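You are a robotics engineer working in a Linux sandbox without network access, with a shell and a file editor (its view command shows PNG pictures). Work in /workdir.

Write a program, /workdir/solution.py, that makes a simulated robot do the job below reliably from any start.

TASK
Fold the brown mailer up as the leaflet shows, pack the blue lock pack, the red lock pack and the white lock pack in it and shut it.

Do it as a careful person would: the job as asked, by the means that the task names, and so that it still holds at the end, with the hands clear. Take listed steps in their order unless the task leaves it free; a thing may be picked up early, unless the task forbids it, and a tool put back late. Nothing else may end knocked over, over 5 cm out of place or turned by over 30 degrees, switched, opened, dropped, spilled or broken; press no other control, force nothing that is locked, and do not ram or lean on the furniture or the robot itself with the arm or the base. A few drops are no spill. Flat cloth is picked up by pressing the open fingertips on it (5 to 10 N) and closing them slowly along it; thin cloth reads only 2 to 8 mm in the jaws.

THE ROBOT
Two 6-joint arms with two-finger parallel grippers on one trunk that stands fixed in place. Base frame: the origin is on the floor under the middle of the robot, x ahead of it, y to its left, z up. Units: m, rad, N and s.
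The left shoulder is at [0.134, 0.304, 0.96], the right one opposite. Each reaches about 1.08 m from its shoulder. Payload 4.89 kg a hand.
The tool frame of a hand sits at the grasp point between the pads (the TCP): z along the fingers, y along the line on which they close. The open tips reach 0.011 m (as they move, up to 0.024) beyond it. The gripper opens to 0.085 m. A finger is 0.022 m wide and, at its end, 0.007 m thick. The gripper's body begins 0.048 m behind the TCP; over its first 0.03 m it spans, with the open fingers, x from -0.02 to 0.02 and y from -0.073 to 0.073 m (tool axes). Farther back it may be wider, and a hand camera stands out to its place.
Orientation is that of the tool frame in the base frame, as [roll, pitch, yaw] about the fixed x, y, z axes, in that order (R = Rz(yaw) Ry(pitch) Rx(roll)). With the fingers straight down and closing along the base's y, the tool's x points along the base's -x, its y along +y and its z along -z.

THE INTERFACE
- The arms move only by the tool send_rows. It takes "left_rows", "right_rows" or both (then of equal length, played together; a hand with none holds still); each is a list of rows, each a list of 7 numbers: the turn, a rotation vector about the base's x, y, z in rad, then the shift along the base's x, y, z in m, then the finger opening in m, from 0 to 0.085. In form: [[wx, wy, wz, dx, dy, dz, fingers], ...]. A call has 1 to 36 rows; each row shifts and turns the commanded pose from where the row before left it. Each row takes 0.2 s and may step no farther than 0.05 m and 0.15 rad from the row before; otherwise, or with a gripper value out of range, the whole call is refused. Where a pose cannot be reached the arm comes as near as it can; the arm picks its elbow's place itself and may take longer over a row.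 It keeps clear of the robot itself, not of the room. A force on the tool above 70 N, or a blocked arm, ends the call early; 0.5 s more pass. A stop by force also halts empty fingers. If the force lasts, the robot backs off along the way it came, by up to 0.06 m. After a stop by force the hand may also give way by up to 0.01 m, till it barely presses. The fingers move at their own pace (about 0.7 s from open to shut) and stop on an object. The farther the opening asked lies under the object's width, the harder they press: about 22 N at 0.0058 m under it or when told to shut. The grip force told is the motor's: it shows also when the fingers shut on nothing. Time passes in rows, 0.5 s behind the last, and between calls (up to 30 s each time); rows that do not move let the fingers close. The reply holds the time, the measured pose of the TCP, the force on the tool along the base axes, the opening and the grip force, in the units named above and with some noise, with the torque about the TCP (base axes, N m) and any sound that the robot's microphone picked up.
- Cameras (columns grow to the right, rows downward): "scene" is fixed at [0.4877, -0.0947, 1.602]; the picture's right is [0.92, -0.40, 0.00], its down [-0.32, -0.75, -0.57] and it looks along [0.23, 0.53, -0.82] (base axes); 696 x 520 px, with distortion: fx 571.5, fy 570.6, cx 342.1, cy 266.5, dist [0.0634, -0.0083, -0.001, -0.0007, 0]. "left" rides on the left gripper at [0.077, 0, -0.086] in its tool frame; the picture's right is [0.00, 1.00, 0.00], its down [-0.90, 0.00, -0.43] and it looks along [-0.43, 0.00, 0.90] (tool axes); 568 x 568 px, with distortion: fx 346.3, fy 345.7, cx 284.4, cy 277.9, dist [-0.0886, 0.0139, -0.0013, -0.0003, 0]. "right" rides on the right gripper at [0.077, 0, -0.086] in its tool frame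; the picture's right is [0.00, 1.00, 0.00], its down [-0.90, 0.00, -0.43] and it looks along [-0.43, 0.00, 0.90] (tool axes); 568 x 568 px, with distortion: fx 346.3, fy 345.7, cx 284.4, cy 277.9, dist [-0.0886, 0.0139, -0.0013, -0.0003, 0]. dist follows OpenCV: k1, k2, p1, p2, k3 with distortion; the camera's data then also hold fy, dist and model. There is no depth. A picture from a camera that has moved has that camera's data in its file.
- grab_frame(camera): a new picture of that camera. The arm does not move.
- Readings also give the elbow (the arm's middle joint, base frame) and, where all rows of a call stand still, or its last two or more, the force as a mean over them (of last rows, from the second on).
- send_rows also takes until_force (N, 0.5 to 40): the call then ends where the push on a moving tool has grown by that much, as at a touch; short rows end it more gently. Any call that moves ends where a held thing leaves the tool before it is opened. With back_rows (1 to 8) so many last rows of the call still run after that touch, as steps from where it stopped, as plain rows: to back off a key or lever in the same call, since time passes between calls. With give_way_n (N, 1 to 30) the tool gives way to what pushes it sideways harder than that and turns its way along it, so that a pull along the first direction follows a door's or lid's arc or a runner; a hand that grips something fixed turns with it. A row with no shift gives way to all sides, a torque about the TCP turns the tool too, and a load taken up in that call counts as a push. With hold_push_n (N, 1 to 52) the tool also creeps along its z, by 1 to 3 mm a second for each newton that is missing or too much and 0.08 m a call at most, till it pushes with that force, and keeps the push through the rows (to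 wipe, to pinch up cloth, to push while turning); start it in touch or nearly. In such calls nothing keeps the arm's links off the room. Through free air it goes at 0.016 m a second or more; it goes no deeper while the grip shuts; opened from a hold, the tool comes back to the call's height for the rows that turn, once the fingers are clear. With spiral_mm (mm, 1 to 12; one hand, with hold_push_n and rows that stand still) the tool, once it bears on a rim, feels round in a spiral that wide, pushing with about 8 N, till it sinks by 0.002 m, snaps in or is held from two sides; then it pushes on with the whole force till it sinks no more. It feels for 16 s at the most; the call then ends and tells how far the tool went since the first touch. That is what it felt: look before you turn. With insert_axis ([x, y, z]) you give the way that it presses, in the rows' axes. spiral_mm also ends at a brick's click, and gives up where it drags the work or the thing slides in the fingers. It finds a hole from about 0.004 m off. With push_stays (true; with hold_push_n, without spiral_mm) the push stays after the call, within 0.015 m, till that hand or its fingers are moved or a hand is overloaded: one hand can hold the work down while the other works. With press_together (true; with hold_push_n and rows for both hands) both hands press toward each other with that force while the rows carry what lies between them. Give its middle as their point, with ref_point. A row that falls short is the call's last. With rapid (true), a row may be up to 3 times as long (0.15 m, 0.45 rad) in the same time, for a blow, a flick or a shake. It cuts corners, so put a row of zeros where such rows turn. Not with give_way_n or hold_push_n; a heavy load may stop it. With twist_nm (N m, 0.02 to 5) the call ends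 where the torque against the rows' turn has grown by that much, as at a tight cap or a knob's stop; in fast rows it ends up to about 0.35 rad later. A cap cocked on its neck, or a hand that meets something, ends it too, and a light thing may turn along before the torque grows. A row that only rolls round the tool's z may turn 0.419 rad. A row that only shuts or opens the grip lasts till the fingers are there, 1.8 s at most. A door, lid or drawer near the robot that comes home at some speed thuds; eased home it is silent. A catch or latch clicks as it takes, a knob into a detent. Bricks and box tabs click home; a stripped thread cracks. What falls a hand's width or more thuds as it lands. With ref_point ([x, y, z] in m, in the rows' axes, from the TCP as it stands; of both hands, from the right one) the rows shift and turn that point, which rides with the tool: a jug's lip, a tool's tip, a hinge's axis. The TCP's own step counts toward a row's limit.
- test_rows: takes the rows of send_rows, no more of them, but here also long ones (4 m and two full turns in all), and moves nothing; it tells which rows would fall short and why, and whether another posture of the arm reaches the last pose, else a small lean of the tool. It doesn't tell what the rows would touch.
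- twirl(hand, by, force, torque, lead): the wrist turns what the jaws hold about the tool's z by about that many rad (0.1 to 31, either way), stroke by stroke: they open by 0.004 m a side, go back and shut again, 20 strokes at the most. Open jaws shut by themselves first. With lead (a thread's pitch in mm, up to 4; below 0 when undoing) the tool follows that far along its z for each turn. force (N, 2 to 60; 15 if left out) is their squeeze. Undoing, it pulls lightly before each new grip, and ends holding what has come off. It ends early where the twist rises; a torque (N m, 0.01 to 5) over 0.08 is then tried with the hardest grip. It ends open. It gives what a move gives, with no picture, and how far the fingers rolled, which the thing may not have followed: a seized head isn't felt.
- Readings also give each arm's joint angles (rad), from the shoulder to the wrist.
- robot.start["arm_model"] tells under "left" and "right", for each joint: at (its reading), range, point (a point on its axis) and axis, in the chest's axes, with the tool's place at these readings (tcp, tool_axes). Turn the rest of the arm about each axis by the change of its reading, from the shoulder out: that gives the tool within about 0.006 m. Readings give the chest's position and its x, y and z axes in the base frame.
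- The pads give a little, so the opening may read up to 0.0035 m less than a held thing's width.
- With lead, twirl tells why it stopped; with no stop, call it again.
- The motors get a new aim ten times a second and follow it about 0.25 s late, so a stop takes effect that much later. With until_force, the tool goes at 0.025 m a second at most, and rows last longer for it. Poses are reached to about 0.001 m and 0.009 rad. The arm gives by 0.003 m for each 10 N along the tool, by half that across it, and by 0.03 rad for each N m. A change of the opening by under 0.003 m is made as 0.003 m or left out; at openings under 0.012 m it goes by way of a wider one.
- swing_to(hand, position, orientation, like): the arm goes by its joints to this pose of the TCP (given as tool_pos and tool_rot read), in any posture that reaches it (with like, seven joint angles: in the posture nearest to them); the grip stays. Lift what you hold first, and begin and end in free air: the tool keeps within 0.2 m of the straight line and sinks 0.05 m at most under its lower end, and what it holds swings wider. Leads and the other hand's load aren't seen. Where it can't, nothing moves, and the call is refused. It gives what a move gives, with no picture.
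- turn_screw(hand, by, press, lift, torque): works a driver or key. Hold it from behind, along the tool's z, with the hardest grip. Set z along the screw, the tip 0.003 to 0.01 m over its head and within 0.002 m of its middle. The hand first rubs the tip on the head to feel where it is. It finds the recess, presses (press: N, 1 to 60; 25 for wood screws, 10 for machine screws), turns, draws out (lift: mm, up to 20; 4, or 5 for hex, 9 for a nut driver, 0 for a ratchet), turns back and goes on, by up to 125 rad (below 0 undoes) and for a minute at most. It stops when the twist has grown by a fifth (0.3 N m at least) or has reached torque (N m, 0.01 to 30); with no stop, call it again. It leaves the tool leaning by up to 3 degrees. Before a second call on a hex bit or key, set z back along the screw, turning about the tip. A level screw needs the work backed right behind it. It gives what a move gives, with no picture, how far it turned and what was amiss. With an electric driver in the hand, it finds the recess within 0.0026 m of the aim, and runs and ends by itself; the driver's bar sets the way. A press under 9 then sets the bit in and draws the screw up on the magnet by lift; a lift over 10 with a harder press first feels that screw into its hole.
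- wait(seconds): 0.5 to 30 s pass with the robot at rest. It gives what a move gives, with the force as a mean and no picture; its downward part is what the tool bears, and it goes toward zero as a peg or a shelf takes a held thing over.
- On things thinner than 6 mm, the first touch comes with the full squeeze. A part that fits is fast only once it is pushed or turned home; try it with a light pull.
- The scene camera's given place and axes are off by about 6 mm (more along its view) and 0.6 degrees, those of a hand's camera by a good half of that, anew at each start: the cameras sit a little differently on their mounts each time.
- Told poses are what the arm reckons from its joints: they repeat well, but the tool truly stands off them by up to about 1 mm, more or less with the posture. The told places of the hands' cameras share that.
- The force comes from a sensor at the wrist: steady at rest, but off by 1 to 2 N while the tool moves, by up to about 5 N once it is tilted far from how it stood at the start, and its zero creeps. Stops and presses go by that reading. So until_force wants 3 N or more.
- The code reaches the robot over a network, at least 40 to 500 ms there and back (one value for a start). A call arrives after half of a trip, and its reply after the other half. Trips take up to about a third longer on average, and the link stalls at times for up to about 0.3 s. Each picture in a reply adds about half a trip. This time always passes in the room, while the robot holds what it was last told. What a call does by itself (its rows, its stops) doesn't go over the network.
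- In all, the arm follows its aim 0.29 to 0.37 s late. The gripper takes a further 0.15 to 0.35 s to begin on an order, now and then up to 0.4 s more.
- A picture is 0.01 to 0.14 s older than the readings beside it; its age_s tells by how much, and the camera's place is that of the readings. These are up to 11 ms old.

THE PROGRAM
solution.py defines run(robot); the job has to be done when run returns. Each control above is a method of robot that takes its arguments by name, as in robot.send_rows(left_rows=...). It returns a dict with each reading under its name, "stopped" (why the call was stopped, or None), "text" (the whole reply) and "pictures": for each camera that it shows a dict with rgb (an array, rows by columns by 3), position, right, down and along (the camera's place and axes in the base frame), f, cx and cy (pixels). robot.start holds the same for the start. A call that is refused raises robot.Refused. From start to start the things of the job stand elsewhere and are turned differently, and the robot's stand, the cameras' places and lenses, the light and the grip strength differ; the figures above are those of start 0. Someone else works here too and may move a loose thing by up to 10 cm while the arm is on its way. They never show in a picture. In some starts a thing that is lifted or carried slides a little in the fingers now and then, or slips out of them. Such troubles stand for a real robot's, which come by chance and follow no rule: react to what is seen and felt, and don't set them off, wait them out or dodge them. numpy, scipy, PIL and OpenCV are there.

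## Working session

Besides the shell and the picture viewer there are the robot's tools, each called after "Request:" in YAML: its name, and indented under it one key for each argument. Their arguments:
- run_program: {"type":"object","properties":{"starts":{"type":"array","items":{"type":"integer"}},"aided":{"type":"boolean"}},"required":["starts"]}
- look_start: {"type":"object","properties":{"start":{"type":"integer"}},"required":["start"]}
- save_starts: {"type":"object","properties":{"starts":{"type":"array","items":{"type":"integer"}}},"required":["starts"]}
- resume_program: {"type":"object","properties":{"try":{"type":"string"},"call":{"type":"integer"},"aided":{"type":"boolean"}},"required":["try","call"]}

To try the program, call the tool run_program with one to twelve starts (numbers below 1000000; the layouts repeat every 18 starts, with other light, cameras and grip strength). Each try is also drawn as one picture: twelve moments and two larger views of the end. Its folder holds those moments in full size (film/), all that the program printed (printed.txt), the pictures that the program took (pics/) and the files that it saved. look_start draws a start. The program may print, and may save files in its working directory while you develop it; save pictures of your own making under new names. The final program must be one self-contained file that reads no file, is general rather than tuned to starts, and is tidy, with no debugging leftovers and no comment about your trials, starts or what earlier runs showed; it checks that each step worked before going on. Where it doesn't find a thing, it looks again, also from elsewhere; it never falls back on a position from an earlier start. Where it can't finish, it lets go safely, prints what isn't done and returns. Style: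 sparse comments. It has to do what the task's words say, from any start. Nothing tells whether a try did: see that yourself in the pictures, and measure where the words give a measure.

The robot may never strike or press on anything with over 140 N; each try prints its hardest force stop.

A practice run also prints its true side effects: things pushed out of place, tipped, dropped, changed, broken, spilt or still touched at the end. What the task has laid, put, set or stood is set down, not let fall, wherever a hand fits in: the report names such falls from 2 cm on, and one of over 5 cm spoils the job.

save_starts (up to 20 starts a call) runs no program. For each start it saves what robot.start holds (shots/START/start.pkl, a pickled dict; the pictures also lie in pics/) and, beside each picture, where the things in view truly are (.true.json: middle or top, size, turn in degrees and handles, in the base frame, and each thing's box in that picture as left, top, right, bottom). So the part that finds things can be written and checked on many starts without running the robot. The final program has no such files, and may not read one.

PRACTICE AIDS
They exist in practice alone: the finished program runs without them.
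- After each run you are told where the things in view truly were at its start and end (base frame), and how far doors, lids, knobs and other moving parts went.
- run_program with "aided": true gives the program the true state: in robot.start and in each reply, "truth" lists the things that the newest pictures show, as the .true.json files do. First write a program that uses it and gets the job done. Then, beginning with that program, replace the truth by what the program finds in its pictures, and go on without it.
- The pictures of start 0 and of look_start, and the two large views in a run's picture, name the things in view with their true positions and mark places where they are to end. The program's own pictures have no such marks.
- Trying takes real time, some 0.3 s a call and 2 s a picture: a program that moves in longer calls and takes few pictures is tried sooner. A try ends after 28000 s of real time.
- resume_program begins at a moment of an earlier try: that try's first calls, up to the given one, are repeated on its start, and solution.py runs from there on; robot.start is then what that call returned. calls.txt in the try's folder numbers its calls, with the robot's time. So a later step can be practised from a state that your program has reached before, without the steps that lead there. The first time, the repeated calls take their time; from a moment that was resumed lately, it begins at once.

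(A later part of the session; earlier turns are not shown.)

```bash
cd /workdir/dev && cat packs.py poses.py main.py
```

```text
def ramp(x, zero, one):
    return np.clip((x - zero) / (one - zero), 0, 1)


def pack_tints(view):
    """For each pixel, how much it looks like each kind of lock; white also stands for the labels."""
    bench = view.logs[view.bare * view.free > 0]
    r, g, b = np.moveaxis(view.logs - (np.median(bench, 0) if len(bench) > 3000 else vec(5.3, 5.11, 4.34)) + vec(0.19, 0, -0.77), -1, 0)
    plain, pale = ramp(g - b, 0.26, 0.1), ramp(g, -0.62, -0.4)
    red = plain * ramp(r - g - (g - b) / 2, 0.1, 0.22)
    blue = ramp(r - b, 0.08, -0.08) * (1 - pale) * ramp(g, -1.35, -1.05)
    return {'red': np.float32(red), 'blue': np.float32(blue), 'white': np.float32(plain * pale * (1 - red))}


class PackFinder:
    """Finds the pack of one colour in some views, leaving out what the mailer hides."""

    def __init__(self, views, colour, shape, edge):
        self.views, self.shape, self.edge = views, shape, edge
        self.own = [view.tints()[colour] for view in views]
        self.like = [np.maximum(own, view.tints()['white']) for own, view in zip(self.own, views)]

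    def shown(self, view, points):
        uv = view.project(points)
        return uv, view.clear(uv) & ~self.shape.hidden(view.eye, points)

    def top(self, P):
        """How many views show the pack's top, and how far it has the pack's colour and pattern."""
        points, sums = P.top(0.2 * P.width), np.zeros(4)
        for view, own, like in zip(self.views, self.own, self.like):
            uv, shown = self.shown(view, points)
            if shown.any():
                own, like, light = (view.sample(image, uv[None])[0][shown] for image in (own, like, view.logs))
                sums += shown.mean() * vec(1, own.mean(), like.mean(), light[:, 1].std())
        own, like, pattern = sums[1:] / max(sums[0], 0.01)
        return sums[0], ramp(min(like, 2.2 * own), 0.45, 0.85) * ramp(pattern, 0.02, 0.1)

    def rim(self, P, width):
        """How much more like the pack the pictures are just inside its outline than just outside."""
        corners = P.at([(a * (P.width / 2 - 1.8), b * 30.5, P.height - z) for a in (-1, 1) for b in (-1, 1) for z in (1.5, 5)])
        total, count, shares = 0.0, 4.0, np.linspace(0.06, 0.94, 8)[:, None, None]
        for view, like in zip(self.views, self.like):
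            ring = corners[cv2.convexHull(np.float32(view.project(corners)), returnPoints=False)[:, 0]]
            sides = np.roll(ring, -1, 0) - ring
            points, sides = (ring + shares * sides).reshape(-1, 3), np.tile(sides, (len(shares), 1))
            out = np.cross(sides, unit(points - view.eye))
            weight = np.linalg.norm(out, axis=1) / 32 * self.shown(view, points)[1]
            out = unit(out) * np.sign(dot(out, points - corners.mean(0)))[:, None]
            values = view.sample(like, view.project(points[:, None] + width * vec(-1, -0.6, -0.2, 0.2, 0.6, 1)[:, None] * out[:, None]))
            total, count = total + weight @ values @ vec(1, 1, 1, -1, -1, -1) / 3, count + weight.sum()
        return total / count

    def refine(self, P):
        for step in (4, 2, 1, 0.5):
            width = max(2.5, 2 * step)
            best = self.rim(P, width)
            for _ in range(6):
                near = [P.shifted(*(k * step * move)) for k in (-1, 1) for move in np.diag([1, 1, 2])]
                scores = [self.rim(Q, width) for Q in near]
                if max(scores) <= best:
                    break
                P, best = near[np.argmax(scores)], max(scores)
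        return P

    def rate(self, P):
        seen, colour = self.top(P)
        return float(min(seen / 0.6, 1) * colour * self.rim(P, 9))

    def candidates(self, middle, half):
        chart = Chart([], Frame(middle + (PACK_HEIGHT - 2) * UP, 0), half + 48, 3.0)
        own, like, count = np.zeros((3, *chart.points.shape[:2]), np.float32)
        for view, *maps in zip(self.views, self.own, self.like):
            uv = view.project(chart.points)
            shown = view.clear(uv) & (np.abs(self.edge.local(chart.points)[..., 1] - 200) < 230)
            own, like, count = own + view.sample(maps[0], uv) * shown, like + view.sample(maps[1], uv) * shown, count + shown
        own, like, scores = own / (count + 0.3), like / (count + 0.3), []
        grid = 3.0 * np.dstack([*np.meshgrid(*[np.arange(-16, 17)] * 2), np.zeros((33, 33))])
        for yaw in range(0, 180, 15):
            beyond = (np.abs(grid @ turn(UP, yaw)) - (15, 31, 0))[..., :2].max(-1)
            inside, ring = (np.float32(mask / mask.sum()) for mask in (beyond < 0, (beyond > 4) & (beyond < 14)))
            filled, coloured, round_it = (cv2.matchTemplate(a, b, cv2.TM_CCORR) for a, b in ((like, inside), (own, inside), (like, ring)))
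            scores.append(np.minimum(filled, 2.2 * coloured) * (1 - round_it))
        best, yaws = np.max(scores, 0), 15 * np.argmax(scores, 0)
        for _ in range(3):
            _, score, _, (x, y) = cv2.minMaxLoc(best)
            if score > 0.12:
                yield Pack(vec(*chart.points[y + 16, x + 16, :2], middle[2]), yaws[y, x])
            cv2.circle(best, (x, y), 9, 0, -1)

    def find(self, middle, half):
        """The best pack near the middle, flat or on its side, and how well it matches."""
        found = [self.refine(Pack(P.o, P.yaw, width)) for P in self.candidates(middle, half) for width in (PACK_WIDTH, PACK_HEIGHT)]
        return max(((self.rate(P) - 0.05 * (P.height > P.width), P) for P in found), key=lambda f: f[0], default=(0.0, None))


def outward(s):
    return 90 - 90 * s


def behind(M, R, crease, out, angle, radius, clear=0.0, up=UP):
    """The shut fingertips against the outer face of a flap that stands at this angle."""
    along, normal = out * cos(angle) + up * sin(angle), out * sin(angle) - up * cos(angle)
    stand = BOARD / 2 + clear + 7 * abs(normal @ R[:, 1]) + 11 * abs(normal @ R[:, 0])
    return M.pose(crease + radius * along + stand * normal, R, 0)


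def wall_pose(M, s, w, angle, radius, x):
    """Behind the back (w = 1) or front (w = -1) wall of a blank whose side s overhangs the bench."""
    R = turn(UP, -s * 20 * (w > 0)) @ tool(outward(s), 90 * w, 45)
    return behind(M, R, vec(s * x, w * WALL_Y, 1.5), vec(0, w, 0), angle, radius)


def ear_pose(M, s, w, wall, angle, clear=0.0, radius=32):
    z = np.interp(angle, [0, 70], [11, 16])
    crease = vec(s * EAR_X, w * (WALL_Y + (z + 4) * cos(wall) / sin(wall)), z)
    R = turn(UP, -s * 22 * (w > 0)) @ tool(-90, outward(s), 48)
    return behind(M, R, crease, s * ALONG_X, angle, radius, clear, vec(0, -w, 0))


def lid_push(M, s, wall, lid, clear=0.0):
    """Behind a wing that is still flat."""
    crease, along, inner = lid_axes(wall, lid)
    return behind(M, turn(UP, -s * 10) @ tool(-90, outward(s), 48), crease + s * 99 * ALONG_X, vec(0, 1, 0), wall + lid, 56, clear)


def side_pose(M, s, angle, y):
    crease = vec(s * SIDE_X, np.interp(angle, [45, 80], [y, 0]), 1.5)
    return behind(M, tool(-90, outward(s), 45), crease, s * ALONG_X, angle, np.interp(angle, [20, 60], [82, 76]))


def side_fork(M, s, lean, gap, x, z):
    """The open hand astride a side wall, given by the inner edge of its outer fingertip."""
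    return M.pose(vec(s * (x - gap / 2 * cos(lean)), 0, z + gap / 2 * sin(lean)), tool(-90, outward(s), lean), gap)


def lid_axes(wall, lid):
    """The lid's crease, the way the lid leaves it, and the way its inner face looks."""
    a = wall + lid
    return vec(0, WALL_Y + 47 * cos(wall), 1.5 + 47 * sin(wall)), vec(0, cos(a), sin(a)), vec(0, -sin(a), cos(a))


def wing_fork(M, s, wall, lid, angle, yaw, gap, radius=29, clear=0.0):
    """The hand from the side, turned by yaw to the front, with its rear fingertip on a wing's outer face."""
    crease, along, inner = lid_axes(wall, lid)

    def way(a):
        return s * ALONG_X * cos(a) + inner * sin(a)

    x, z = way(yaw) * sin(18) - along * cos(18), -way(yaw) * cos(18) - along * sin(18)
    stand = BOARD / 2 + clear + 3.5 * abs(cos(angle - yaw)) + 3.4 * abs(sin(angle - yaw))
    rear = crease + s * WING_X * ALONG_X + 45 * along + radius * way(angle) + stand * way(angle - 90)
    return M.pose(rear + (gap / 2 + 3.5) * way(yaw + 90), np.column_stack([x, np.cross(z, x), z]), gap)


def tuck_grip(M, s, wall, lid, angle, gap):
    """Holding the tuck flap over its corner."""
    crease, along, inner = lid_axes(wall, lid)
    flap = along * cos(angle) + inner * sin(angle)
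    x, z = flap * cos(50) - s * ALONG_X * sin(50), -flap * sin(50) - s * ALONG_X * cos(50)
    return M.pose(crease + (TUCK_Y - LID_Y) * along + 21 * flap + s * 42 * ALONG_X, np.column_stack([x, np.cross(z, x), z]), gap)


def lid_fork(M, s, lid, tuck, gap=None, slant=None):
    """The open hand astride the tuck flap's crease: the rear fingertip on the lid, the front one on the flap."""
    crease, along, inner = lid_axes(90, lid)
    rear = vec(-27.5, -1.5)
    span = 21 * vec(cos(tuck), sin(tuck)) + 1.5 * vec(sin(tuck), -cos(tuck)) - rear
    gap, slant = gap or norm(span), bearing(span) if slant is None else slant
    u, n = rear + gap / 2 * vec(cos(slant), sin(slant))
    tip = crease - s * 8 * ALONG_X + (TUCK_Y - LID_Y + u) * along + n * inner
    return M.pose(tip, turn(ALONG_X, lid + slant - 90) @ tool(outward(s)), gap)


def wall_hold(M, s, w):
    if w > 0:
        return M.pose(vec(-s * 22, -24, BOARD), tool(-90, -90, 35), 70)
    return M.pose(vec(-s * 18, 11, BOARD), tool(-90, 90, 9), 60)


def wall_top(M, s):
    return M.pose(vec(s * 84, 3, 49), tool(-90), 0)


def rim_hold(M, s):
    return M.pose(vec(s * 93, 0, 43), tool(outward(s), outward(s), 25), 66)


def base_hold(M, s, lean):
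    return M.pose(vec(s * 22, 12, BOARD), tool(-90, -90, lean), 36)


def pack_grip(P, lean, gap, crosswise=False, height=14):
    """Astride a pack that lies along y, with the camera and the lean towards -y or, crosswise, towards -x."""
    P = P.sub(0, 0, -90 * crosswise)
    return P.pose(vec(0, 6 * sin(lean), height), tool(-90, -90, lean), gap)


def wall_reach(S, s):
    """The farthest poses of a stage, with the side of the hand that takes them."""
    yield s, (wall_pose(S, s, 1, -10, 160, 59).back(70), *(wall_pose(S, s, 1, *key) for key in ((-10, 160, 59), (98, 135, 10), (101, 35, -10))))
    yield -s, (wall_pose(S, s, -1, -30, 42, 59).back(70), wall_pose(S, s, -1, 158, 35, 59))
    for w in (-1, 1):
        yield -s * w, (wall_hold(S, s, w), wall_hold(S, s, w).moved(90 * UP))


def side_reach(F, side):
    for s in (side,) if side else (-1, 1):
        for pose in (side_pose(F, s, -20, -36), side_fork(F, s, 45, 40, 126, 44), ear_pose(F, s, 1, 90, -20), ear_pose(F, s, -1, 90, -20)):
            yield s, (pose, pose.back(60))
        yield -s, (base_hold(F, -s, 12), base_hold(F, -s, 12).moved(90 * UP))
        yield s, (wall_top(F, s), wall_top(F, s).moved(50 * UP))
        if s > 0:
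            yield s, (lid_push(F, s, 81, -24, 14).back(60), lid_push(F, s, 81, -24, 14))


def shut_reach(G, s):
    yield s, (lid_fork(G, s, -38, 0, 72, 100).back(55), lid_fork(G, s, 72, 108))
    yield -s, (rim_hold(G, -s), rim_hold(G, -s).moved(50 * UP))


def lid_reach(G, near):
    for s in (-1, 1):
        yield s, (wing_fork(G, s, 88, -30, 32, 32, 52, 14, 31), wing_fork(G, s, 88, -30, 160, 32, 30), wing_fork(G, s, 88, -30, 80, 32, 30).back(70))
        yield s, (base_hold(G, s, 27), base_hold(G, s, 27).moved(90 * UP))
    yield near, (tuck_grip(G, near, 88, -24, 0, 7).back(60), tuck_grip(G, near, 88, -38, 55, 7), tuck_grip(G, near, 88, -52, 112, 7))
    yield from shut_reach(G, near)


def run(robot):
    job = Job(robot)
    try:
        job.survey()
        job.work()
        print('The mailer is folded, packed and shut.')
    except Trouble as trouble:
        job.withdraw()
        print(f'Stopped: {trouble}. Not done:', ', '.join(name for name, _, _ in job.steps() if name not in job.passed))
```

```bash
cd /workdir/dev && sed -n 1,360p job.py
```

```text
class Job:
    """M is the mailer's frame: x along the creases of its front and back walls, y towards its lid. B lies on the bench's edge."""

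    def __init__(self, robot):
        self.rig, self.robot = Rig(robot), robot
        self.rig.bench = BENCH_GUESS
        self.mounts = {camera: np.zeros(6) for camera in CAMERAS}
        self.M, self.B, self.angles, self.packs, self.packed, self.locked = None, None, dict.fromkeys(CREASES, 0.0), {}, [], set()
        self.seen, self.handled, self.passed, self.tries = None, None, set(), Counter()

    # Looking

    def snap(self, camera):
        balls = [self.rig.body(h, self.rig.measured(h)) for h in HANDS]
        screens = np.vstack([b[0] for b in balls]), np.concatenate([b[1] for b in balls])
        return View(self.robot.grab_frame(camera=camera)['pictures'][camera], camera, self.mounts[camera], screens)

    def gaze(self, h, target, distance, azimuth, tilt, roll=0):
        """A pose from which the hand's camera sees the target; it gives way towards the arm till it is in reach."""
        home = self.rig.home(h, target)
        for t in np.linspace(0, 1, 9):
            a = azimuth + wrap(home - azimuth) * t
            for lean in np.arange(tilt, max(tilt, 25 + 45 * t) + 1, 6):
                ray = -heading(a) * sin(lean) - UP * cos(lean)
                R = turn(ray, roll) @ tool(a, a, lean - 11)
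                pose = Pose(target - distance * ray - R @ vec(77, 0, -97), R, OPEN)
                if self.rig.ease(h, pose) > 0.15 and self.rig.apart(h, pose) > 20:
                    return pose
        raise Trouble(f'the {h} hand cannot look there')

    def view_from(self, h, *where):
        self.rig.travel(h, self.gaze(h, *where))
        return self.snap(h)

    def park(self, h):
        self.rig.travel(h, Pose(self.rig.base[h] + vec(330, -240 * SIDE[h], 130), tool(180 - 35 * SIDE[h]), OPEN))

    def overviews(self, point):
        """Views from above, first over a point and then to both sides of it."""
        for shift in (0, 260, -260):
            target = point + shift * heading(self.B.yaw if self.B else bearing(point) - 90)
            for h in sorted(HANDS, key=lambda h: norm(self.rig.base[h] - target)):
                self.park(OTHER[h])
                with suppress(Trouble):
                    yield self.view_from(h, target, 400, self.rig.home(h, target), 10)
                    break

    def find_mailer(self, forms):
        """Searches the whole bench for the mailer, folded in one of these ways."""
        for h in HANDS:
            self.park(h)
        scene = self.snap('scene')
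        middle = scene.eye + scene.told[2] * (self.rig.bench - scene.eye[2]) / scene.told[2, 2]
        views, best = [], (0.0, None, None)
        for view in itertools.chain([scene], self.overviews(self.B.at(0, 100) if self.B else middle)):
            views.append(view)
            for some, angles in itertools.product((views[-1:], views), forms):
                best = max(best, (*spot_mailer(some, middle, 480, angles, range(0, 360, 8)), angles), key=lambda found: found[0])
            if best[0] > 0.66:
                break
        if best[0] < 0.4:
            raise Trouble('the mailer was not found')
        return Shape(*best[1:])

    def look(self):
        """Finds the mailer, the angles of its creases and the packs anew."""
        guesses = [Shape(self.M, dict(self.angles)), self.seen]
        for spread, tilt in ((52, 40), (30, 30), (65, 45), (52, 40)):
            target, distance = guesses[0].M.at(0, 45, 25), 390 if self.angles['front'] < 45 else 330
            for h in sorted(HANDS, key=lambda h: norm(self.rig.aim[h].tip - target)):
                self.rig.travel(h, self.gaze(h, target, distance, self.B.yaw - 90 + spread * SIDE[h], tilt))
            views = [self.snap(h) for h in HANDS]
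            shape, quality = track(views, guesses)
            if quality > GOOD_FIT:
                break
            forms = [guess.angles for guess in guesses[:2]]
            guesses = [shape] + guesses[:2] if quality > 0.45 else [self.find_mailer(forms)] + guesses[:2]
        else:
            raise Trouble('the mailer cannot be made out')
        self.M, self.angles = shape.M, {c: a * bool(self.angles[c] or abs(a) > 14) for c, a in {**self.angles, **shape.angles}.items()}
        self.seen = Shape(self.M, dict(self.angles))
        self.locked = {s for s in self.locked if self.rolled(s)}
        if self.angles['lid'] < 25:
            self.follow_packs(views)
        self.expect({})

    def confirm(self):
        """Checks that no bare bench shows where the hands take the mailer to be."""
        points = Shape(self.M, self.angles).place(FACE, FACE_PANEL)
        bare = np.concatenate([self.snap(camera).bare_at(points, 7) for camera in CAMERAS])
        if bare.sum() > 5 + 0.03 * len(bare):
            raise Trouble('the mailer has moved')

    def expect(self, angles, M=None):
        self.angles.update(angles)
        self.M = M or self.M
        packs = [P.at(0, y, P.height) for P in self.packs.values() for y in (-20, 0, 20)]
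        self.rig.keep_off = np.vstack([surface(self.M, self.angles)] + packs)

    def sight_pack(self, colour, views, middle, half):
        score, P = PackFinder(views, colour, Shape(self.M, self.angles), self.B).find(middle, half)
        if score > 0.47:
            P.o[2] = self.rig.bench + BOARD * (panel_at(self.M.local(P.o)) == 0)
            self.packs[colour] = P
        return score > 0.47

    def seek_pack(self, colour, views):
        """Finds a pack in these views, else in new ones."""
        last = self.packs[colour].o if colour in self.packs else self.B.at(0, 200)
        last = vec(*last[:2], self.rig.bench)
        for view in itertools.chain(views, self.overviews(last), self.overviews(self.B.at(0, 260))):
            if self.sight_pack(colour, [view], last, 150) or self.sight_pack(colour, [view], self.B.at(0, 200), 480):
                return
        raise Trouble(f'the {colour} pack was not found')

    def follow_packs(self, views):
        """Notes which packs lie in their places in the tray, and seeks those that were handled or are seen to be gone."""
        for colour in COLOURS:
            if colour in self.packed:
                there = self.sight_pack(colour, views, self.M.at(0, 4, BOARD), 60)
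            else:
                there = colour != self.handled and all(view.bare_at(self.packs[colour].top(6)).sum() < 35 for view in views)
            if not there:
                self.seek_pack(colour, [])
        self.packed, self.handled = list(itertools.takewhile(self.in_place, COLOURS)), None

    def in_place(self, colour):
        P = self.packs[colour]
        x, y, _ = self.M.local(P.o)
        return self.rolled(-1) and self.rolled(1) and -66 < x < dict(zip(COLOURS, (-18, 9, 66)))[colour] and abs(y) < 17 and abs(sin(P.yaw - self.M.yaw)) < 0.35

    def calibrate(self):
        """Finds the flat blank from all round, and with it the bench's height and how the hand cameras sit."""
        rig = self.rig
        for _ in range(3):
            M, views = self.find_mailer([{}]).M, []
            target = M.at(0, 50)
            for h in HANDS:
                self.mounts[h][:] = 0
                for distance, side, tilt, roll in ((400, -55, 28, -25), (340, 0, 38, 80), (400, 55, 28, 25), (430, 0, 8, 0)):
                    views.append(self.view_from(h, target, distance, rig.home(h, target) + side, tilt, roll))
                self.park(h)
            _, M = max((spot_mailer(views, M.o + rise * UP, 60, {}, M.yaw + np.arange(-12, 13, 3)) for rise in range(-45, 46, 15)), key=lambda found: found[0])
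            self.seen, quality = settle(Shape(M, {}), views, [], (20, 14, 8, 5, 3, 2, 2), calibrate=True)
            if quality > 0.78:
                self.M, rig.bench = self.seen.M, self.seen.M.o[2]
                return views
        raise Trouble('the flat mailer cannot be made out')

    def survey(self):
        """Finds the blank, the bench's edge and the packs."""
        rig, views = self.rig, self.calibrate()
        edge = bench_edge(views, self.M.o, vec(0, 0, rig.bench)) or bench_edge(views + list(self.overviews(self.M.o)), self.M.o, vec(0, 0, rig.bench))
        if edge is None:
            raise Trouble("the bench's edge was not found")
        for h in HANDS:
            target = edge.at(SIDE[h] * 270, 170)
            views.append(self.view_from(h, target, 430, rig.home(h, target), 8))
            self.park(h)
        self.B = bench_edge([v for v in views if edge.local(v.eye)[1] > -10] or views, self.M.o, vec(0, 0, rig.bench)) or edge
        for colour in COLOURS:
            if not self.sight_pack(colour, views, self.B.at(0, 200), 480):
                self.seek_pack(colour, views[-2:])
        chart = Chart(views, self.B, 560, 4.0)
        room = cv2.distanceTransform(chart.bare().astype(np.uint8), cv2.DIST_L2, 5) * chart.cell
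        self.spots = chart.points[::3, ::3][room[::3, ::3] > 48]
        clutter = chart.points[cv2.morphologyEx((chart.seen() & ~chart.bare()).astype(np.uint8), cv2.MORPH_OPEN, np.ones((4, 4))) > 0][::2]
        loose = np.vstack([surface(self.M, {})] + [P.top() for P in self.packs.values()])
        self.clutter = np.vstack([clutter[(self.B.local(clutter)[:, 1] > 20) & (cdist(clutter[:, :2], loose[:, :2]).min(1) > 25)], self.B.at(0, 1000)])
        self.choose_places()
        self.expect({})

    def reach(self, stage, frame, s):
        return min(self.rig.ease(HAND[side], *poses) for side, poses in stage(frame, s))

    def choose_places(self):
        """Picks by the arms' reach where the mailer lies for its walls (S), its sides (F) and its lid (G)."""
        B, shifts, flat = self.B, range(-120, 121, 10), surface(Frame(vec(0, 0, 0), 0), {})[::4]

        def pick(options, stage, outline):
            def score(option):
                frame, s, cost = option
                cramped = max(0, 45 - cdist(frame.at(outline), self.clutter).min())
                return min(self.reach(stage, frame, s), 0.3) - cost - abs(B.local(frame.o)[0]) / 2000 - cramped / 100
            return max(options, key=score)[:2]

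        self.S, self.lid_side = pick([(B.sub(x, 35, -90 * s), s, 0) for x in shifts for s in (-1, 1)], wall_reach, flat)
        F = pick([(B.sub(x, 11), 0, 0) for x in shifts], side_reach, flat)[0]
        self.F = {s: pick([(F, s, -0.12)] + [(B.sub(x, 11), s, 0) for x in shifts], side_reach, flat)[0] for s in (-1, 1)}
        self.G, self.near = pick([(B.sub(x, max(62, 4 + 90 * sin(abs(a)) + 48 * cos(a)), a), s, abs(a) / 500)
                                  for x in shifts[::2] for a in range(-20, 21, 5) for s in (-1, 1)], lid_reach, flat[np.abs(flat[:, 0]) < 130])

    # Touching

    def press(self, h, pose, force):
        """Comes straight down on the card at pose and pushes with about that force."""
        rig = self.rig
        pose = pose.moved(11 * abs(pose.R[2, 0]) * UP)
        rig.travel(h, pose.moved((75 if pose.tip[2] < rig.bench + 25 else 40) * UP))
        rig.go(h, pose.moved(6 * UP), step=10, until_force=6)
        rig.move(h, rest=4)
        zero, depth = rig.force(h)[2], force / 2.8
        for _ in range(4):
            rig.go(h, pose.moved(-depth * UP), step=5, rest=3)
            felt = rig.force(h)[2] - zero
            if abs(felt - force) < 0.15 * force:
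                break
            depth += np.clip((force - felt) / max(1.5, felt / depth), -5, 6)
        if felt < 0.5 * force:
            raise Trouble(f'the {h} hand found nothing to press on')
        self.confirm()

    def lift(self, h, height=90):
        self.rig.move(h, self.rig.aim[h].moved(20 * UP), step=10)
        self.rig.move(h, self.rig.aim[h].moved((height - 20) * UP))

    def approach(self, h, pose, distance=70, hold=None):
        """Comes in along the fingers, and no farther if they meet something. Before that the other hand takes its hold."""
        self.rig.travel(h, pose.back(distance))
        if hold:
            self.press(OTHER[h], *hold)
        self.rig.go(h, pose, step=10, until_force=8)

    def withdraw(self):
        """Takes both hands out of the work, setting down first what they carry."""
        rig = self.rig
        for h in sorted(HANDS, key=lambda h: rig.aim[h].R[2, 2], reverse=True):
            aim = rig.aim[h]
            if rig.carrying == h and rig.gap(h) > aim.gap + 2:
                rig.move(h, aim.moved((rig.bench + 6 - aim.tip[2]) * UP), step=8, until_force=4)
            if rig.last[h + '_grasp_force'] > 5 and rig.gap(h) > 1.5:
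                rig.move(h, rig.aim[h].opened(min(OPEN, rig.gap(h) + 14)), rest=4)
            if aim.tip[2] < rig.bench + 170:
                away = UP if aim.R[2, 2] < -0.8 else -aim.R[:, 2]
                rig.move(h, rig.aim[h].moved(25 * away), step=10)
                rig.move(h, rig.aim[h].moved(85 * away), step=20)
        rig.carrying = None

    def edge_at(self, point, way):
        """How far the bench's edge lies from a point of the mailer, going one way in the mailer's frame."""
        return -self.B.local(self.M.at(point))[1] / (self.M.R @ way @ self.B.R[:, 1])

    # Moving the mailer

    def bring(self, goal, there):
        for _ in range(8):
            if there():
                return
            (self.carry if self.angles['front'] > 60 else self.drag)(goal)
            self.look()
        raise Trouble('the mailer could not be brought into place')

    def near_to(self, goal, distance, angle):
        return norm(self.M.o - goal.o) < distance and abs(wrap(self.M.yaw - goal.yaw)) < angle

    def bring_to_edge(self, s, x):
        """Moves the tray till its front overhangs the bench as far as a finger needs, out to x on side s."""
        self.bring(self.F[s], lambda: self.near_to(self.F[s], 24, 5) and all(3 < self.edge_at(vec(a, 0, 0), vec(0, -1, 0)) < 18 for a in (0, s * x)))

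    def bring_onto_bench(self, stage):
        def there():
            corners = self.B.local(self.M.at([(x, -WALL_Y, 0) for x in (-SIDE_X, SIDE_X)]))
            return corners[:, 1].min() > -8 and self.reach(stage, self.M, self.near) > min(0.05, self.reach(stage, self.G, self.near) - 0.1) \
                and abs(wrap(self.M.yaw - self.G.yaw)) < 25
        self.bring(self.G, there)

    def drag(self, goal):
        """Slides the flat blank with the open fingertips on one of its side walls; it lags behind their turn."""
        rig, lag = self.rig, np.clip(0.2 * wrap(goal.yaw - self.M.yaw), -12, 12)
        frames, plans = self.M.towards(goal.sub(0, 0, lag), pivot=40), []
        y, gap = (0, 72) if self.angles['back'] < 30 else (-16, 46)
        for h, s, camera in itertools.product(HANDS, (-1, 1), (0, 180)):
            way = []
            for F in frames:
                pose = F.pose(vec(s * 112, y, BOARD), tool(camera), gap)
                if self.B.local(pose.tip)[1] < 58 or abs(wrap(F.yaw - self.M.yaw)) > 80 or rig.ease(h, *way[-1:], pose, pose.moved(75 * UP)) < 0.1:
                    break
                way.append(pose)
            plans.append((len(way), rig.ease(h, *way), h, way))
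        n, _, h, way = max(plans, key=lambda p: p[:2])
        if n < 3:
            raise Trouble('the blank cannot be reached')
        self.park(OTHER[h])
        self.press(h, way[0], 12)
        depth = rig.aim[h].tip - way[0].tip
        rig.go(h, *[p.moved(depth) for p in way[1:]], step=12.1, rest=3)
        self.expect({}, frames[n - 1].sub(0, 0, -lag * n / len(frames)))
        self.lift(h)

    def carry(self, goal):
        """Carries the tray by its front wall; with packs in it, it slides."""
        rig, wall, frames = self.rig, self.angles['front'], self.M.towards(goal)
        x, up, lift = (22, 27, 1) if self.packed else (0, 17, 7)
        tip = vec(x, -WALL_Y - up * cos(wall), 1.5 + up * sin(wall))
        plans = [(h, [F.pose(tip, tool(camera, -90, 90 - wall), 0) for F in frames]) for h in HANDS for camera in (0, 180)]
        h, way = max(plans, key=lambda p: rig.ease(p[0], p[1][0].back(60), *p[1], p[1][-1].back(90)))
        self.park(OTHER[h])
        self.approach(h, way[0].opened(30), 60)
        rig.go(h, way[0], rest=4)
        if 1 < rig.gap(h) < 7:
            rig.carrying = h
            stopped = rig.move(h, *[p.moved(lift * UP) for p in way], way[-1], step=15, rest=2)
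            rig.carrying = None
            at = min(range(len(way)), key=lambda i: norm(way[i].tip - rig.aim[h].tip))
            self.expect({}, frames[at] if stopped else goal)
        rig.move(h, rig.aim[h].opened(30), rest=4)
        rig.go(h, rig.aim[h].back(90))

    # Folding. A crease springs back to about three fifths of its widest bend, so each is bent to `top` and held.

    def fold_wall(self, w, top):
        rig, s = self.rig, self.lid_side
        h, name, end = HAND[s * w], *(('back', 223) if w > 0 else ('front', -92.5))

        def inset(y):
            return self.edge_at(vec(0, y, 0), s * ALONG_X)

        self.bring(self.S, lambda: self.near_to(self.S, 25, 6) and all(27 < inset(y) < 45 - 3 * w for y in (0, end)))
        M, start = self.M, self.angles[name]
        x = min(69 - 3 * w, inset(end) + 26)
        if w > 0:
            keys = np.array([(0, 160, x), (30, 152, x), (70, 148, 50), (98, 135, 10), (101, 35, -10), (top, 35, -10)])
        else:
            keys = np.array([(5, 35, x), (55, 35, x), (105, 35, 59), (top, 35, 59)])
        keys = [a + (b - a) * t for a, b in zip(keys, keys[1:]) for t in np.arange(7) / 6]
        flap = start + min(0, self.angles['lid']) * (w > 0)
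        keys = [key for key in keys if key[0] >= min(flap - 12, 70)]
        under = Pose(M.at(s * x, end - 3 * w, -34 - w), wall_pose(M, s, w, 0, 0, 0).R, 0)
        self.park(OTHER[h])
        self.approach(h, under if flap < 15 else wall_pose(M, s, w, keys[0][0] - 8, *keys[0][1:]), 80, (wall_hold(M, s, w), 32 - 4 * w))
        way = [wall_pose(M, s, w, *key) for key in keys]
        rig.go(h, *way, step=15, rest=3)
        for _ in range(4):
            short = way[-1].tip - rig.measured(h, 0).tip
            if norm(short) < 1 or norm(rig.aim[h].tip - way[-1].tip) > 15:
                break
            rig.go(h, rig.aim[h].moved(short * min(1.2, 6 / norm(short))), step=3, rest=3)
        rig.wait(12)
        rig.go(h, *[wall_pose(M, s, w, a, np.interp(a, [80, top], [28, 35]), keys[-1][2]) for a in arc(top, 75, 15)], step=10)
        ear = -33 if w > 0 else -15
        self.expect({name: 88, (name + ' ear', -1): ear, (name + ' ear', 1): ear, **({'lid': -22} if w > 0 else {})})
        rig.go(h, rig.aim[h].moved(M.R @ vec(s * 40, 120, 0)) if w > 0 else rig.aim[h].back(70))
        self.lift(OTHER[h])

    def fold_ears(self, s, top):
        rig, h = self.rig, HAND[s]
        self.bring_to_edge(s, 110)
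        self.park(h)
        self.press(OTHER[h], base_hold(self.M, -s, 12), 26)
        for w, name in ((1, 'back'), (-1, 'front')):
            ear, wall = (name + ' ear', s), self.angles[name]
            if self.angles[ear] > EAR_IN:
                continue
            start = max(0, self.angles[ear] - 10)
            self.approach(h, ear_pose(self.M, s, w, wall, start, 8 + 42 * sin(max(0, -self.angles[ear])), 27), 60)
            rig.go(h, *[ear_pose(self.M, s, w, wall, a) for a in arc(start - 1, top, 12)], step=10, rest=3)
            rig.wait(4)
            rig.go(h, *[ear_pose(self.M, s, w, wall, a) for a in arc(top, 85, 20)], ear_pose(self.M, s, w, wall, 80, 6), step=12)
```

```bash
cd /workdir/dev && sed -n 361,720p job.py
```

```text
            self.expect({ear: 93, name: min(wall, 83)})
            rig.go(h, rig.aim[h].back(70))
        self.lift(OTHER[h])

    def square_back(self, s):
        """Pushes a back wall that leans out upright, by its lid."""
        rig, h, wall, lid = self.rig, HAND[s], self.angles['back'], self.angles['lid']
        self.park(OTHER[h])
        self.approach(h, lid_push(self.M, s, wall, lid, 14), 60, (base_hold(self.M, -s, 18), 22))
        rig.go(h, lid_push(self.M, s, wall, lid), lid_push(self.M, s, 91, min(lid, -18) + 14), step=5, rest=5)
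        rig.go(h, lid_push(self.M, s, 88, lid, 12), step=8)
        self.expect({'back': 89})
        rig.go(h, rig.aim[h].back(70))
        self.lift(OTHER[h])

    def roll_side(self, s):
        """Raises a side, curls it over the ears and squeezes its inner wall home."""
        rig, h = self.rig, HAND[s]
        self.bring_to_edge(s, 180)
        self.locked.discard(s)
        M, start, rig.clicks = self.M, self.angles['outer', s], 0
        curl = self.angles['top', s] + self.angles['inner', s]
        curled = curl > 45
        y = max(-42, -self.edge_at(vec(s * 190, 0, 0), vec(0, -1, 0)) - 25)
        if curled:
            ready = side_fork(M, s, 45, 40, 100 + 47 * cos(start), min(44, 47 * sin(start) + 4))
        else:
            ready = M.pose(vec(s * 183, y, -33), tool(-90, outward(s), 45), 0) if start < 20 else side_pose(M, s, start - 12, y)
        self.park(OTHER[h])
        self.approach(h, ready, 80, (base_hold(M, -s, 12), 26))
        if not curled:
            rig.go(h, *[side_pose(M, s, a, y) for a in arc(start - 5, 88)], step=12, rest=2)
            rig.go(h, side_fork(M, s, 45, 40, 126, 44), step=7, rest=3)
        # The upper finger must bear on the inner wall before the other hand lets go.
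        low = np.interp(curl, [45, 100], [33, 13])
        rig.go(h, side_fork(M, s, 45, 40, 105, (42 + low) / 2 + 4), side_fork(M, s, 45, 40, 91, low), step=6, rest=2)
        self.expect({('outer', s): 90, ('top', s): 50, ('inner', s): max(10, curl - 40)})
        self.lift(OTHER[h])
        self.park(OTHER[h])
        rig.go(h, *[side_fork(M, s, a, 40, 90.5, np.interp(a, [0, 45], [33, low])) for a in arc(45, 0, 5)], rest=2)
        # The fingers rise as they close, or the tab would jam on the base; then they push it into its slot.
        for rise in (1, 2.5):
            for gap, x, z in ((34, 90.5, 24), (27, 90, 14), (20, 90, 14 + rise), (13, 90, 14 + 3 * rise), (7, 88.5, 14 + 4 * rise)):
                rig.go(h, side_fork(M, s, 0, gap, x, z), step=1.5, rest=3)
            closed = rig.gap(h) < 12
            if closed:
                rig.go(h, side_fork(M, s, 0, 7, 88.5, 4), step=1.5, rest=3)
                break
        self.expect({('top', s): 76, ('inner', s): 103, ('front ear', s): 89, ('back ear', s): 89})
        rig.go(h, side_fork(M, s, 0, 30, 100, 14), rest=3)
        rig.go(h, side_fork(M, s, 0, OPEN, 128, 24), step=5, rest=4)
        rig.go(h, rig.aim[h].back(60), step=15)
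        if closed:
            self.lock_side(s, 24)

    def lock_side(self, s, force):
        """Presses a rolled side down till its tab clicks into the base."""
        h = HAND[s]
        self.park(OTHER[h])
        self.press(h, wall_top(self.M, s), force)
        self.lift(h, 50)
        if self.rig.clicks:
            self.locked.add(s)
            self.expect({('top', s): 92, ('inner', s): 87, 'front': 87, 'back': 87})

    def fold_wing(self, s, top):
        """Starts the fold with the wing between the fingers, since a plain push would swing the lid instead."""
        rig, h = self.rig, HAND[s]
        self.bring_onto_bench(lid_reach)
        start = self.angles['wing', s]
        yaw = np.clip(start, 32, 62) if start < 70 else 32

        def fork(angle, *rest):
            return wing_fork(self.M, s, self.angles['back'], self.angles['lid'] + 8 * min(0, cos(angle)), angle, *rest)

        ready = fork(yaw, yaw, 52, 14, 31 if start < 20 else 24) if start < 70 else fork(start, yaw, 30, 27, 10)
        self.approach(h, ready, 70, (base_hold(self.M, -s, 27), 24))
        if start < 70:
            rig.go(h, *[fork(yaw, yaw, gap, 14, clear) for gap, clear in ((36, 20), (20, 9), (7, 2))], step=4, rest=2)
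            rig.go(h, *[fork(a, a, 7, 14, 2) for a in arc(yaw, 62, 6)], fork(62, 62, 7, 25), step=5)
            rig.go(h, *[fork(62, 62, gap, 25) for gap in (15, 23, 30)], step=2, rest=2)
            start = yaw = 62
        rig.go(h, *[fork(a, np.interp(a, [62, 100], [yaw, 32]), 30) for a in arc(start, top, 7)], step=10, rest=3)
        rig.wait(5)
        rig.go(h, *[fork(a, 32, 30) for a in arc(top, 85, 20)], fork(80, 32, 30, 29, 6), step=12)
        self.expect({('wing', s): 95})
        rig.go(h, rig.aim[h].back(70))
        self.lift(OTHER[h])

    def fold_tuck(self, top):
        """Bends the tuck flap, and with it leans the lid back out of the way of the packs."""
        rig, s = self.rig, self.near
        self.bring_onto_bench(lid_reach)
        h, start = HAND[s], self.angles['tuck']

        def grip(angle, gap=7):
            return tuck_grip(self.M, s, self.angles['back'], np.interp(angle, [max(start, 55), top], [self.angles['lid'], -50]), angle, gap)

        self.approach(h, grip(start, 40), 60, (base_hold(self.M, -s, 27), 24))
        rig.go(h, grip(start), rest=4)
        rig.go(h, *[grip(a) for a in arc(start, top)], rest=2)
        rig.wait(5)
        rig.go(h, *[grip(a) for a in arc(top, 62)])
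        rig.go(h, rig.aim[h].opened(25), rest=3)
        self.expect({'tuck': 58, 'lid': -28})
        rig.go(h, rig.aim[h].back(60))
        self.lift(OTHER[h])

    def swing_lid(self, s):
        """Swings the lid over with the tuck flap pinched inwards, so that the flap goes in behind the front wall."""
        rig, M, h, start = self.rig, self.M, HAND[s], min(40, self.angles['back'] + self.angles['lid'] - 100)
        self.approach(h, lid_fork(M, s, start, 0, 72, 62 - start), 55)
        rig.go(h, *[lid_fork(M, s, a, 0, 72, np.interp(a, [start, 45], [62 - start, 26])) for a in arc(start, 45)], rest=2)
        rig.go(h, *[lid_fork(M, s, 45, 0, gap, 26) for gap in arc(72, 46, 4.5)], rest=2)
        rig.go(h, *[lid_fork(M, s, 45, a) for a in np.repeat([58, 75, 88, 98, 110], 2)])
        for pinch in (122, 129):
            rig.go(h, *[lid_fork(M, s, a, pinch) for a in (45, 45, 50, 54)], step=8, rest=3)
            if not rig.move(h, *[lid_fork(M, s, a, pinch) for a in arc(54, 72, 3)], until_force=7):
                break
            rig.go(h, lid_fork(M, s, 45, pinch), step=8)
        else:
            raise Trouble('the tuck flap does not go in')
        gap, slant = rig.aim[h].gap, 90 - 72 + tool_angles(rig.aim[h].R)[2]
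        rig.go(h, *[lid_fork(M, s, np.interp(a, [0, slant], [84, 72]), pinch, gap, a) for a in arc(slant, 0, 6)], rest=2)

    def shut(self):
        """Brings the tuck flap in, unless it is in already, and presses the lid home."""
        rig, s = self.rig, self.near
        self.bring_onto_bench(shut_reach)
        M, h = self.M, HAND[s]
        self.park(h)
        self.press(OTHER[h], rim_hold(M, -s), 30)
        if self.angles['lid'] > 62:
            rig.travel(h, M.pose(vec(0, -20, 110), tool(outward(s)), 24))
        else:
            self.swing_lid(s)
        gap = rig.aim[h].gap
        rig.go(h, M.pose(vec(0, -20, 55), tool(outward(s)), gap), step=4, rest=3)
        zero = rig.force(h)[2]
        for z in (50, 47, 44, 42):
            rig.go(h, M.pose(vec(0, -20, z), tool(outward(s)), gap), step=3, rest=3)
            if rig.force(h)[2] - zero > 7:
                break
        rig.wait(4)
        self.expect({'lid': 91, 'tuck': 89, 'back': 90})
        self.lift(h)
        self.park(h)
        self.lift(OTHER[h])

    # Packs

    def cramped(self, P, crosswise):
        """By how much the open fingertips lack room beside a pack."""
        beside = np.vstack([self.clutter] + [Q.top() for Q in self.packs.values() if norm(Q.o - P.o) > 15])
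        tips = [(along, k * 46) if crosswise else (k * 30, along) for k in (-1, 1) for along in (-8, 0, 8)]
        return max(0.0, 8 - cdist(np.array([P.at(*tip) for tip in tips])[:, :2], beside[:, :2]).min())

    def grips(self, P, places, in_box=False, card=None, room=3):
        """Ways to take the pack at P and to set it down at one of the places, the easiest first."""
        rig, found = self.rig, []
        card = surface(self.M, self.angles) if card is None else card
        card = card[card[:, 2] > rig.bench + 12]
        styles = itertools.product((False,) if in_box else (False, True), (12, 22) if in_box else (12, 22, 32, 42))
        cramped = [self.cramped(P, crosswise) for crosswise in (False, True)]
        for (crosswise, lean), h, flip, place in itertools.product(styles, HANDS, (0, 180), [] if in_box and cramped[0] else places):
            take, put = (pack_grip(F, lean, OPEN if crosswise else 52, crosswise) for F in (P.sub(0, 0, flip), place))
            ease = min(rig.ease(h, take.back(80), take, take.moved(35 * UP)), rig.ease(h, put, put.moved(75 * UP)))
            if ease > 0.03 + room / 200:
                poses = [take, take.back(40), take.back(80).opened(OPEN), take.moved(30 * UP)] + ([] if in_box else [put, put.moved(45 * UP).back(50)])
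                free = min(pose.room(card) for pose in poses)
                deep = max(0, self.B.local(take.back(80).spheres()[0])[:, 1].max() - 330)
                if free > room:
                    found.append((min(ease, 0.4) - lean / 100 - deep / 200 + min(free, 25) / 100 - crosswise - cramped[crosswise], h, flip, lean, crosswise, place))
        return sorted(found, key=lambda g: -g[0])

    def handy(self, P, room):
        """Whether a pack there can go straight into the finished tray."""
        return bool(self.grips(P, [self.G], True, surface(self.G, OPEN_TRAY), room))

    def move_aside(self, colour, avoid):
        """Sets a pack on the nearest bare place that is clear of the points to avoid and in easy reach."""
        spots, others = self.spots, [P.o for c, P in self.packs.items() if c != colour]
        spots = spots[(cdist(spots[:, :2], avoid[:, :2]).min(1) > 68) & (cdist(spots, others).min(1) > 95) & (self.B.local(spots)[:, 1] < 310)]
        for spot in spots[np.argsort(np.linalg.norm(spots - self.packs[colour].o, axis=1))][::4]:
            places = [place for place in (Frame(spot, self.B.yaw + a) for a in (0, 45, -45, 90, -90)) if self.handy(place, 22)]
            if self.grips(self.packs[colour], places):
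                if self.set_down(*self.take(colour, places, False)):
                    self.handled = None
                    return
                break
        raise Trouble(f'there is no room for the {colour} pack')

    def take(self, colour, places, in_box):
        """Looks at a pack from close by, grips it and lifts it a little."""
        rig = self.rig
        for _ in range(4):
            P = self.packs[colour]
            found = self.grips(P, places, in_box)
            if not found:
                raise Trouble(f'the {colour} pack is out of reach')
            _, h, flip, lean, crosswise, place = found[0]
            self.park(OTHER[h])
            rig.travel(h, pack_grip(P.sub(0, 0, flip), lean, OPEN, crosswise).back(80))
            self.handled, view = colour, self.snap(h)
            if not self.sight_pack(colour, [view], P.o, 45):
                self.seek_pack(colour, [view])
                self.expect({})
            elif norm(self.packs[colour].o - P.o) < 15 and abs(sin(self.packs[colour].yaw - P.yaw)) < 0.25:
                break
        else:
            raise Trouble(f'the {colour} pack does not stay where it is')
        Q = self.packs[colour]
        width = PACK_LENGTH if crosswise else Q.width
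        take = pack_grip(Q.sub(0, 0, flip + 180 * (cos(Q.yaw - P.yaw) < 0)), lean, min(OPEN, width + 20), crosswise, Q.height - 8)
        rig.go(h, take.back(40))
        rig.go(h, take, step=10, until_force=6)
        rig.go(h, take.opened(width - 6), rest=5)
        if abs(rig.gap(h) - width) > 4:
            raise Trouble(f'the {colour} pack is not in the fingers')
        self.packs[colour] = Pack(place.o, place.yaw, Q.width)
        self.expect({})
        rig.keep_off = rig.keep_off[np.linalg.norm(rig.keep_off - place.at(0, 0, Q.height), axis=1) > 21]
        rig.carrying = h
        rig.go(h, rig.aim[h].moved(30 * UP), step=15)
        return h, pack_grip(place, lean, width - 6, crosswise, Q.height - 8)

    def set_down(self, h, put, slide=None):
        """Lowers the pack till it touches and lets go; keeps it if it stops well above its place."""
        rig = self.rig
        if slide is None:
            rig.travel(h, put.moved(30 * UP))
        rig.move(h, put.moved(20 * UP), put.moved(-5 * UP), step=8, until_force=4)
        high = rig.measured(h, put.gap).tip[2] - put.tip[2]
        if rig.gap(h) < put.gap + 2:
            raise Trouble('the pack has slipped from the fingers')
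        if high > 14:
            return False
        if slide is not None:
            rig.go(h, put.moved(slide + max(1.5, high) * UP), step=3, rest=2)
        rig.carrying = None
        rig.move(h, rig.aim[h].opened(rig.gap(h) + 4.5), rest=4)
        rig.go(h, rig.aim[h].moved(25 * UP), rig.aim[h].moved(45 * UP).back(50), step=15)
        self.expect({})
        return True

    def swept(self):
        """Points of the bench that the mailer or a low hand has yet to pass over."""
        sides = [] if len(self.locked) == 2 else [-1, 1]
        stops = [self.M] + [self.S] * (self.angles['front'] < 45) + [self.F[s] for s in sides] + [self.G]
        frames = [F for a, b in zip(stops, stops[1:]) for F in a.towards(b, 25, 40 * (b is self.S))]
        low = surface(Frame(vec(0, 0, 0), 0), self.angles)[::3]
        hands = [self.F[s].at(s * x, y) for s in sides for x in range(0, 226, 25) for y in (20, 65)]
        return np.vstack([F.at(low[low[:, 2] < 45]) for F in frames] + hands)

    def in_the_way(self, colour):
        """Whether a pack should be moved now: it lies in the mailer's way, or the raised lid would cut it off."""
        P = self.packs[colour]
        if self.angles['tuck'] > 30 or colour in self.packed:
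            return False
        outline = P.at([(x, y, 0) for x in (-17, 17) for y in (-33, 0, 33)])
        flat = self.angles['back'] < 30
        return cdist(outline[:, :2], self.swept()[:, :2]).min() < (20 if flat else 8) or flat and not self.handy(P, 12)

    def pack(self, colour):
        """Lifts a pack in over a side wall. The second one nudges the first outwards, to make room for the third."""
        rig, M = self.rig, self.M
        x = max([(-39, 11, 43)[len(self.packed)]] + [M.local(self.packs[c].o)[0] + 45 for c in self.packed])
        slide = -2.5 - x if len(self.packed) == 1 else 0
        place = Frame(M.at(x, 4, BOARD), M.yaw)
        if not self.grips(self.packs[colour], [place], True):
            return self.move_aside(colour, surface(M, self.angles))
        h, put = self.take(colour, [place], True)
        start = M.local(rig.aim[h].tip)
        gate = put.moved(M.R @ vec(np.sign(start[0]) * 150 - x, -14, 0))
        hop = [gate.moved(56 * UP), put.moved(56 * UP - 14 * M.R[:, 1]), put.moved(54 * UP)]
        if abs(start[0]) > SIDE_X or abs(start[1]) > WALL_Y:
            rig.travel(h, gate.moved(27 * UP))
            rig.go(h, *hop, step=25, rest=1)
        else:
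            rig.go(h, rig.aim[h].moved(26 * UP), hop[-1], step=15, rest=1)
        if self.set_down(h, put, slide * M.R[:, 0]):
            self.packed.append(colour)
        else:
            rig.go(h, *hop[::-1], gate.moved(27 * UP), step=25)
            raise Trouble('the pack does not go down to its place')

    # The job

    def steps(self):
        """The leaflet's steps: a name, a test that is given some slack once the step has passed, and the k-th attempt."""
        def past(least, *creases):
            return lambda slack: all(self.angles[crease] > least - slack for crease in creases)

        def unless_tried(name, times, done):
            return name, lambda slack: done(slack) or self.tries[name] >= times

        for c in COLOURS:
            yield f'move the {c} pack out of the way', lambda _, c=c: not self.in_the_way(c), lambda _, c=c: self.move_aside(c, self.swept())
        for w, wall in ((1, 'back'), (-1, 'front')):
            yield f'raise the {wall} wall', past(79, wall), lambda k, w=w: self.fold_wall(w, 158 + 2 * k)
        for s in (-1, 1):
            yield f'turn the {HAND[s]} ears in', past(EAR_IN, ('front ear', s), ('back ear', s)), lambda k, s=s: self.fold_ears(s, 162 + 3 * k)
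        yield *unless_tried('square the back wall', 2, past(78, 'back')), lambda _: self.square_back(1)
        for s in (1, -1):
            yield f'roll the {HAND[s]} side over', lambda _, s=s: self.rolled(s), lambda _, s=s: self.roll_side(s)
            yield *unless_tried(f'lock the {HAND[s]} side', 2, lambda _, s=s: s in self.locked), lambda k, s=s: self.lock_side(s, 34 + 12 * k)
        yield 'fold the first wing', past(89, ('wing', -self.near)), lambda k: self.fold_wing(-self.near, 163 + 3 * k)
        yield 'fold the tuck flap', past(42, 'tuck'), lambda k: self.fold_tuck(115 + 4 * k)
        yield 'fold the second wing', past(89, ('wing', self.near)), lambda k: self.fold_wing(self.near, 163 + 3 * k)
        for c in COLOURS:
            yield f'pack the {c} lock pack', lambda _, c=c: c in self.packed, lambda _, c=c: self.pack(c)
        yield 'shut the lid', lambda _: self.angles['back'] + self.angles['lid'] > max(171, 180 - 4 * self.tries['shut the lid']), lambda _: self.shut()

    def rolled(self, s):
        return self.angles['outer', s] > 78 and (s in self.locked or sum(self.angles[part, s] for part in ('outer', 'top', 'inner')) > 255)

    def work(self):
        """Takes the first step that a look shows not to be done, till none is left."""
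        steps = list(self.steps())
        while True:
            for name, done, act in steps:
                if not done(18 * (name in self.passed)):
                    break
                self.passed.add(name)
            else:
                return
            self.passed.discard(name)
            if self.tries[name] == 5:
                raise Trouble(f'could not {name}')
            try:
                act(self.tries[name])
            except Trouble as trouble:
                print(f'{name}: {trouble}')
                self.withdraw()
            self.tries[name] += 1
            try:
                self.look()
            except Trouble as trouble:
                print(f'looking again: {trouble}')
                self.withdraw()
                for h in HANDS:
                    self.park(h)
                self.look()


BENCH_GUESS, EAR_IN, COLOURS = 740.0, 80, ('blue', 'red', 'white')
```

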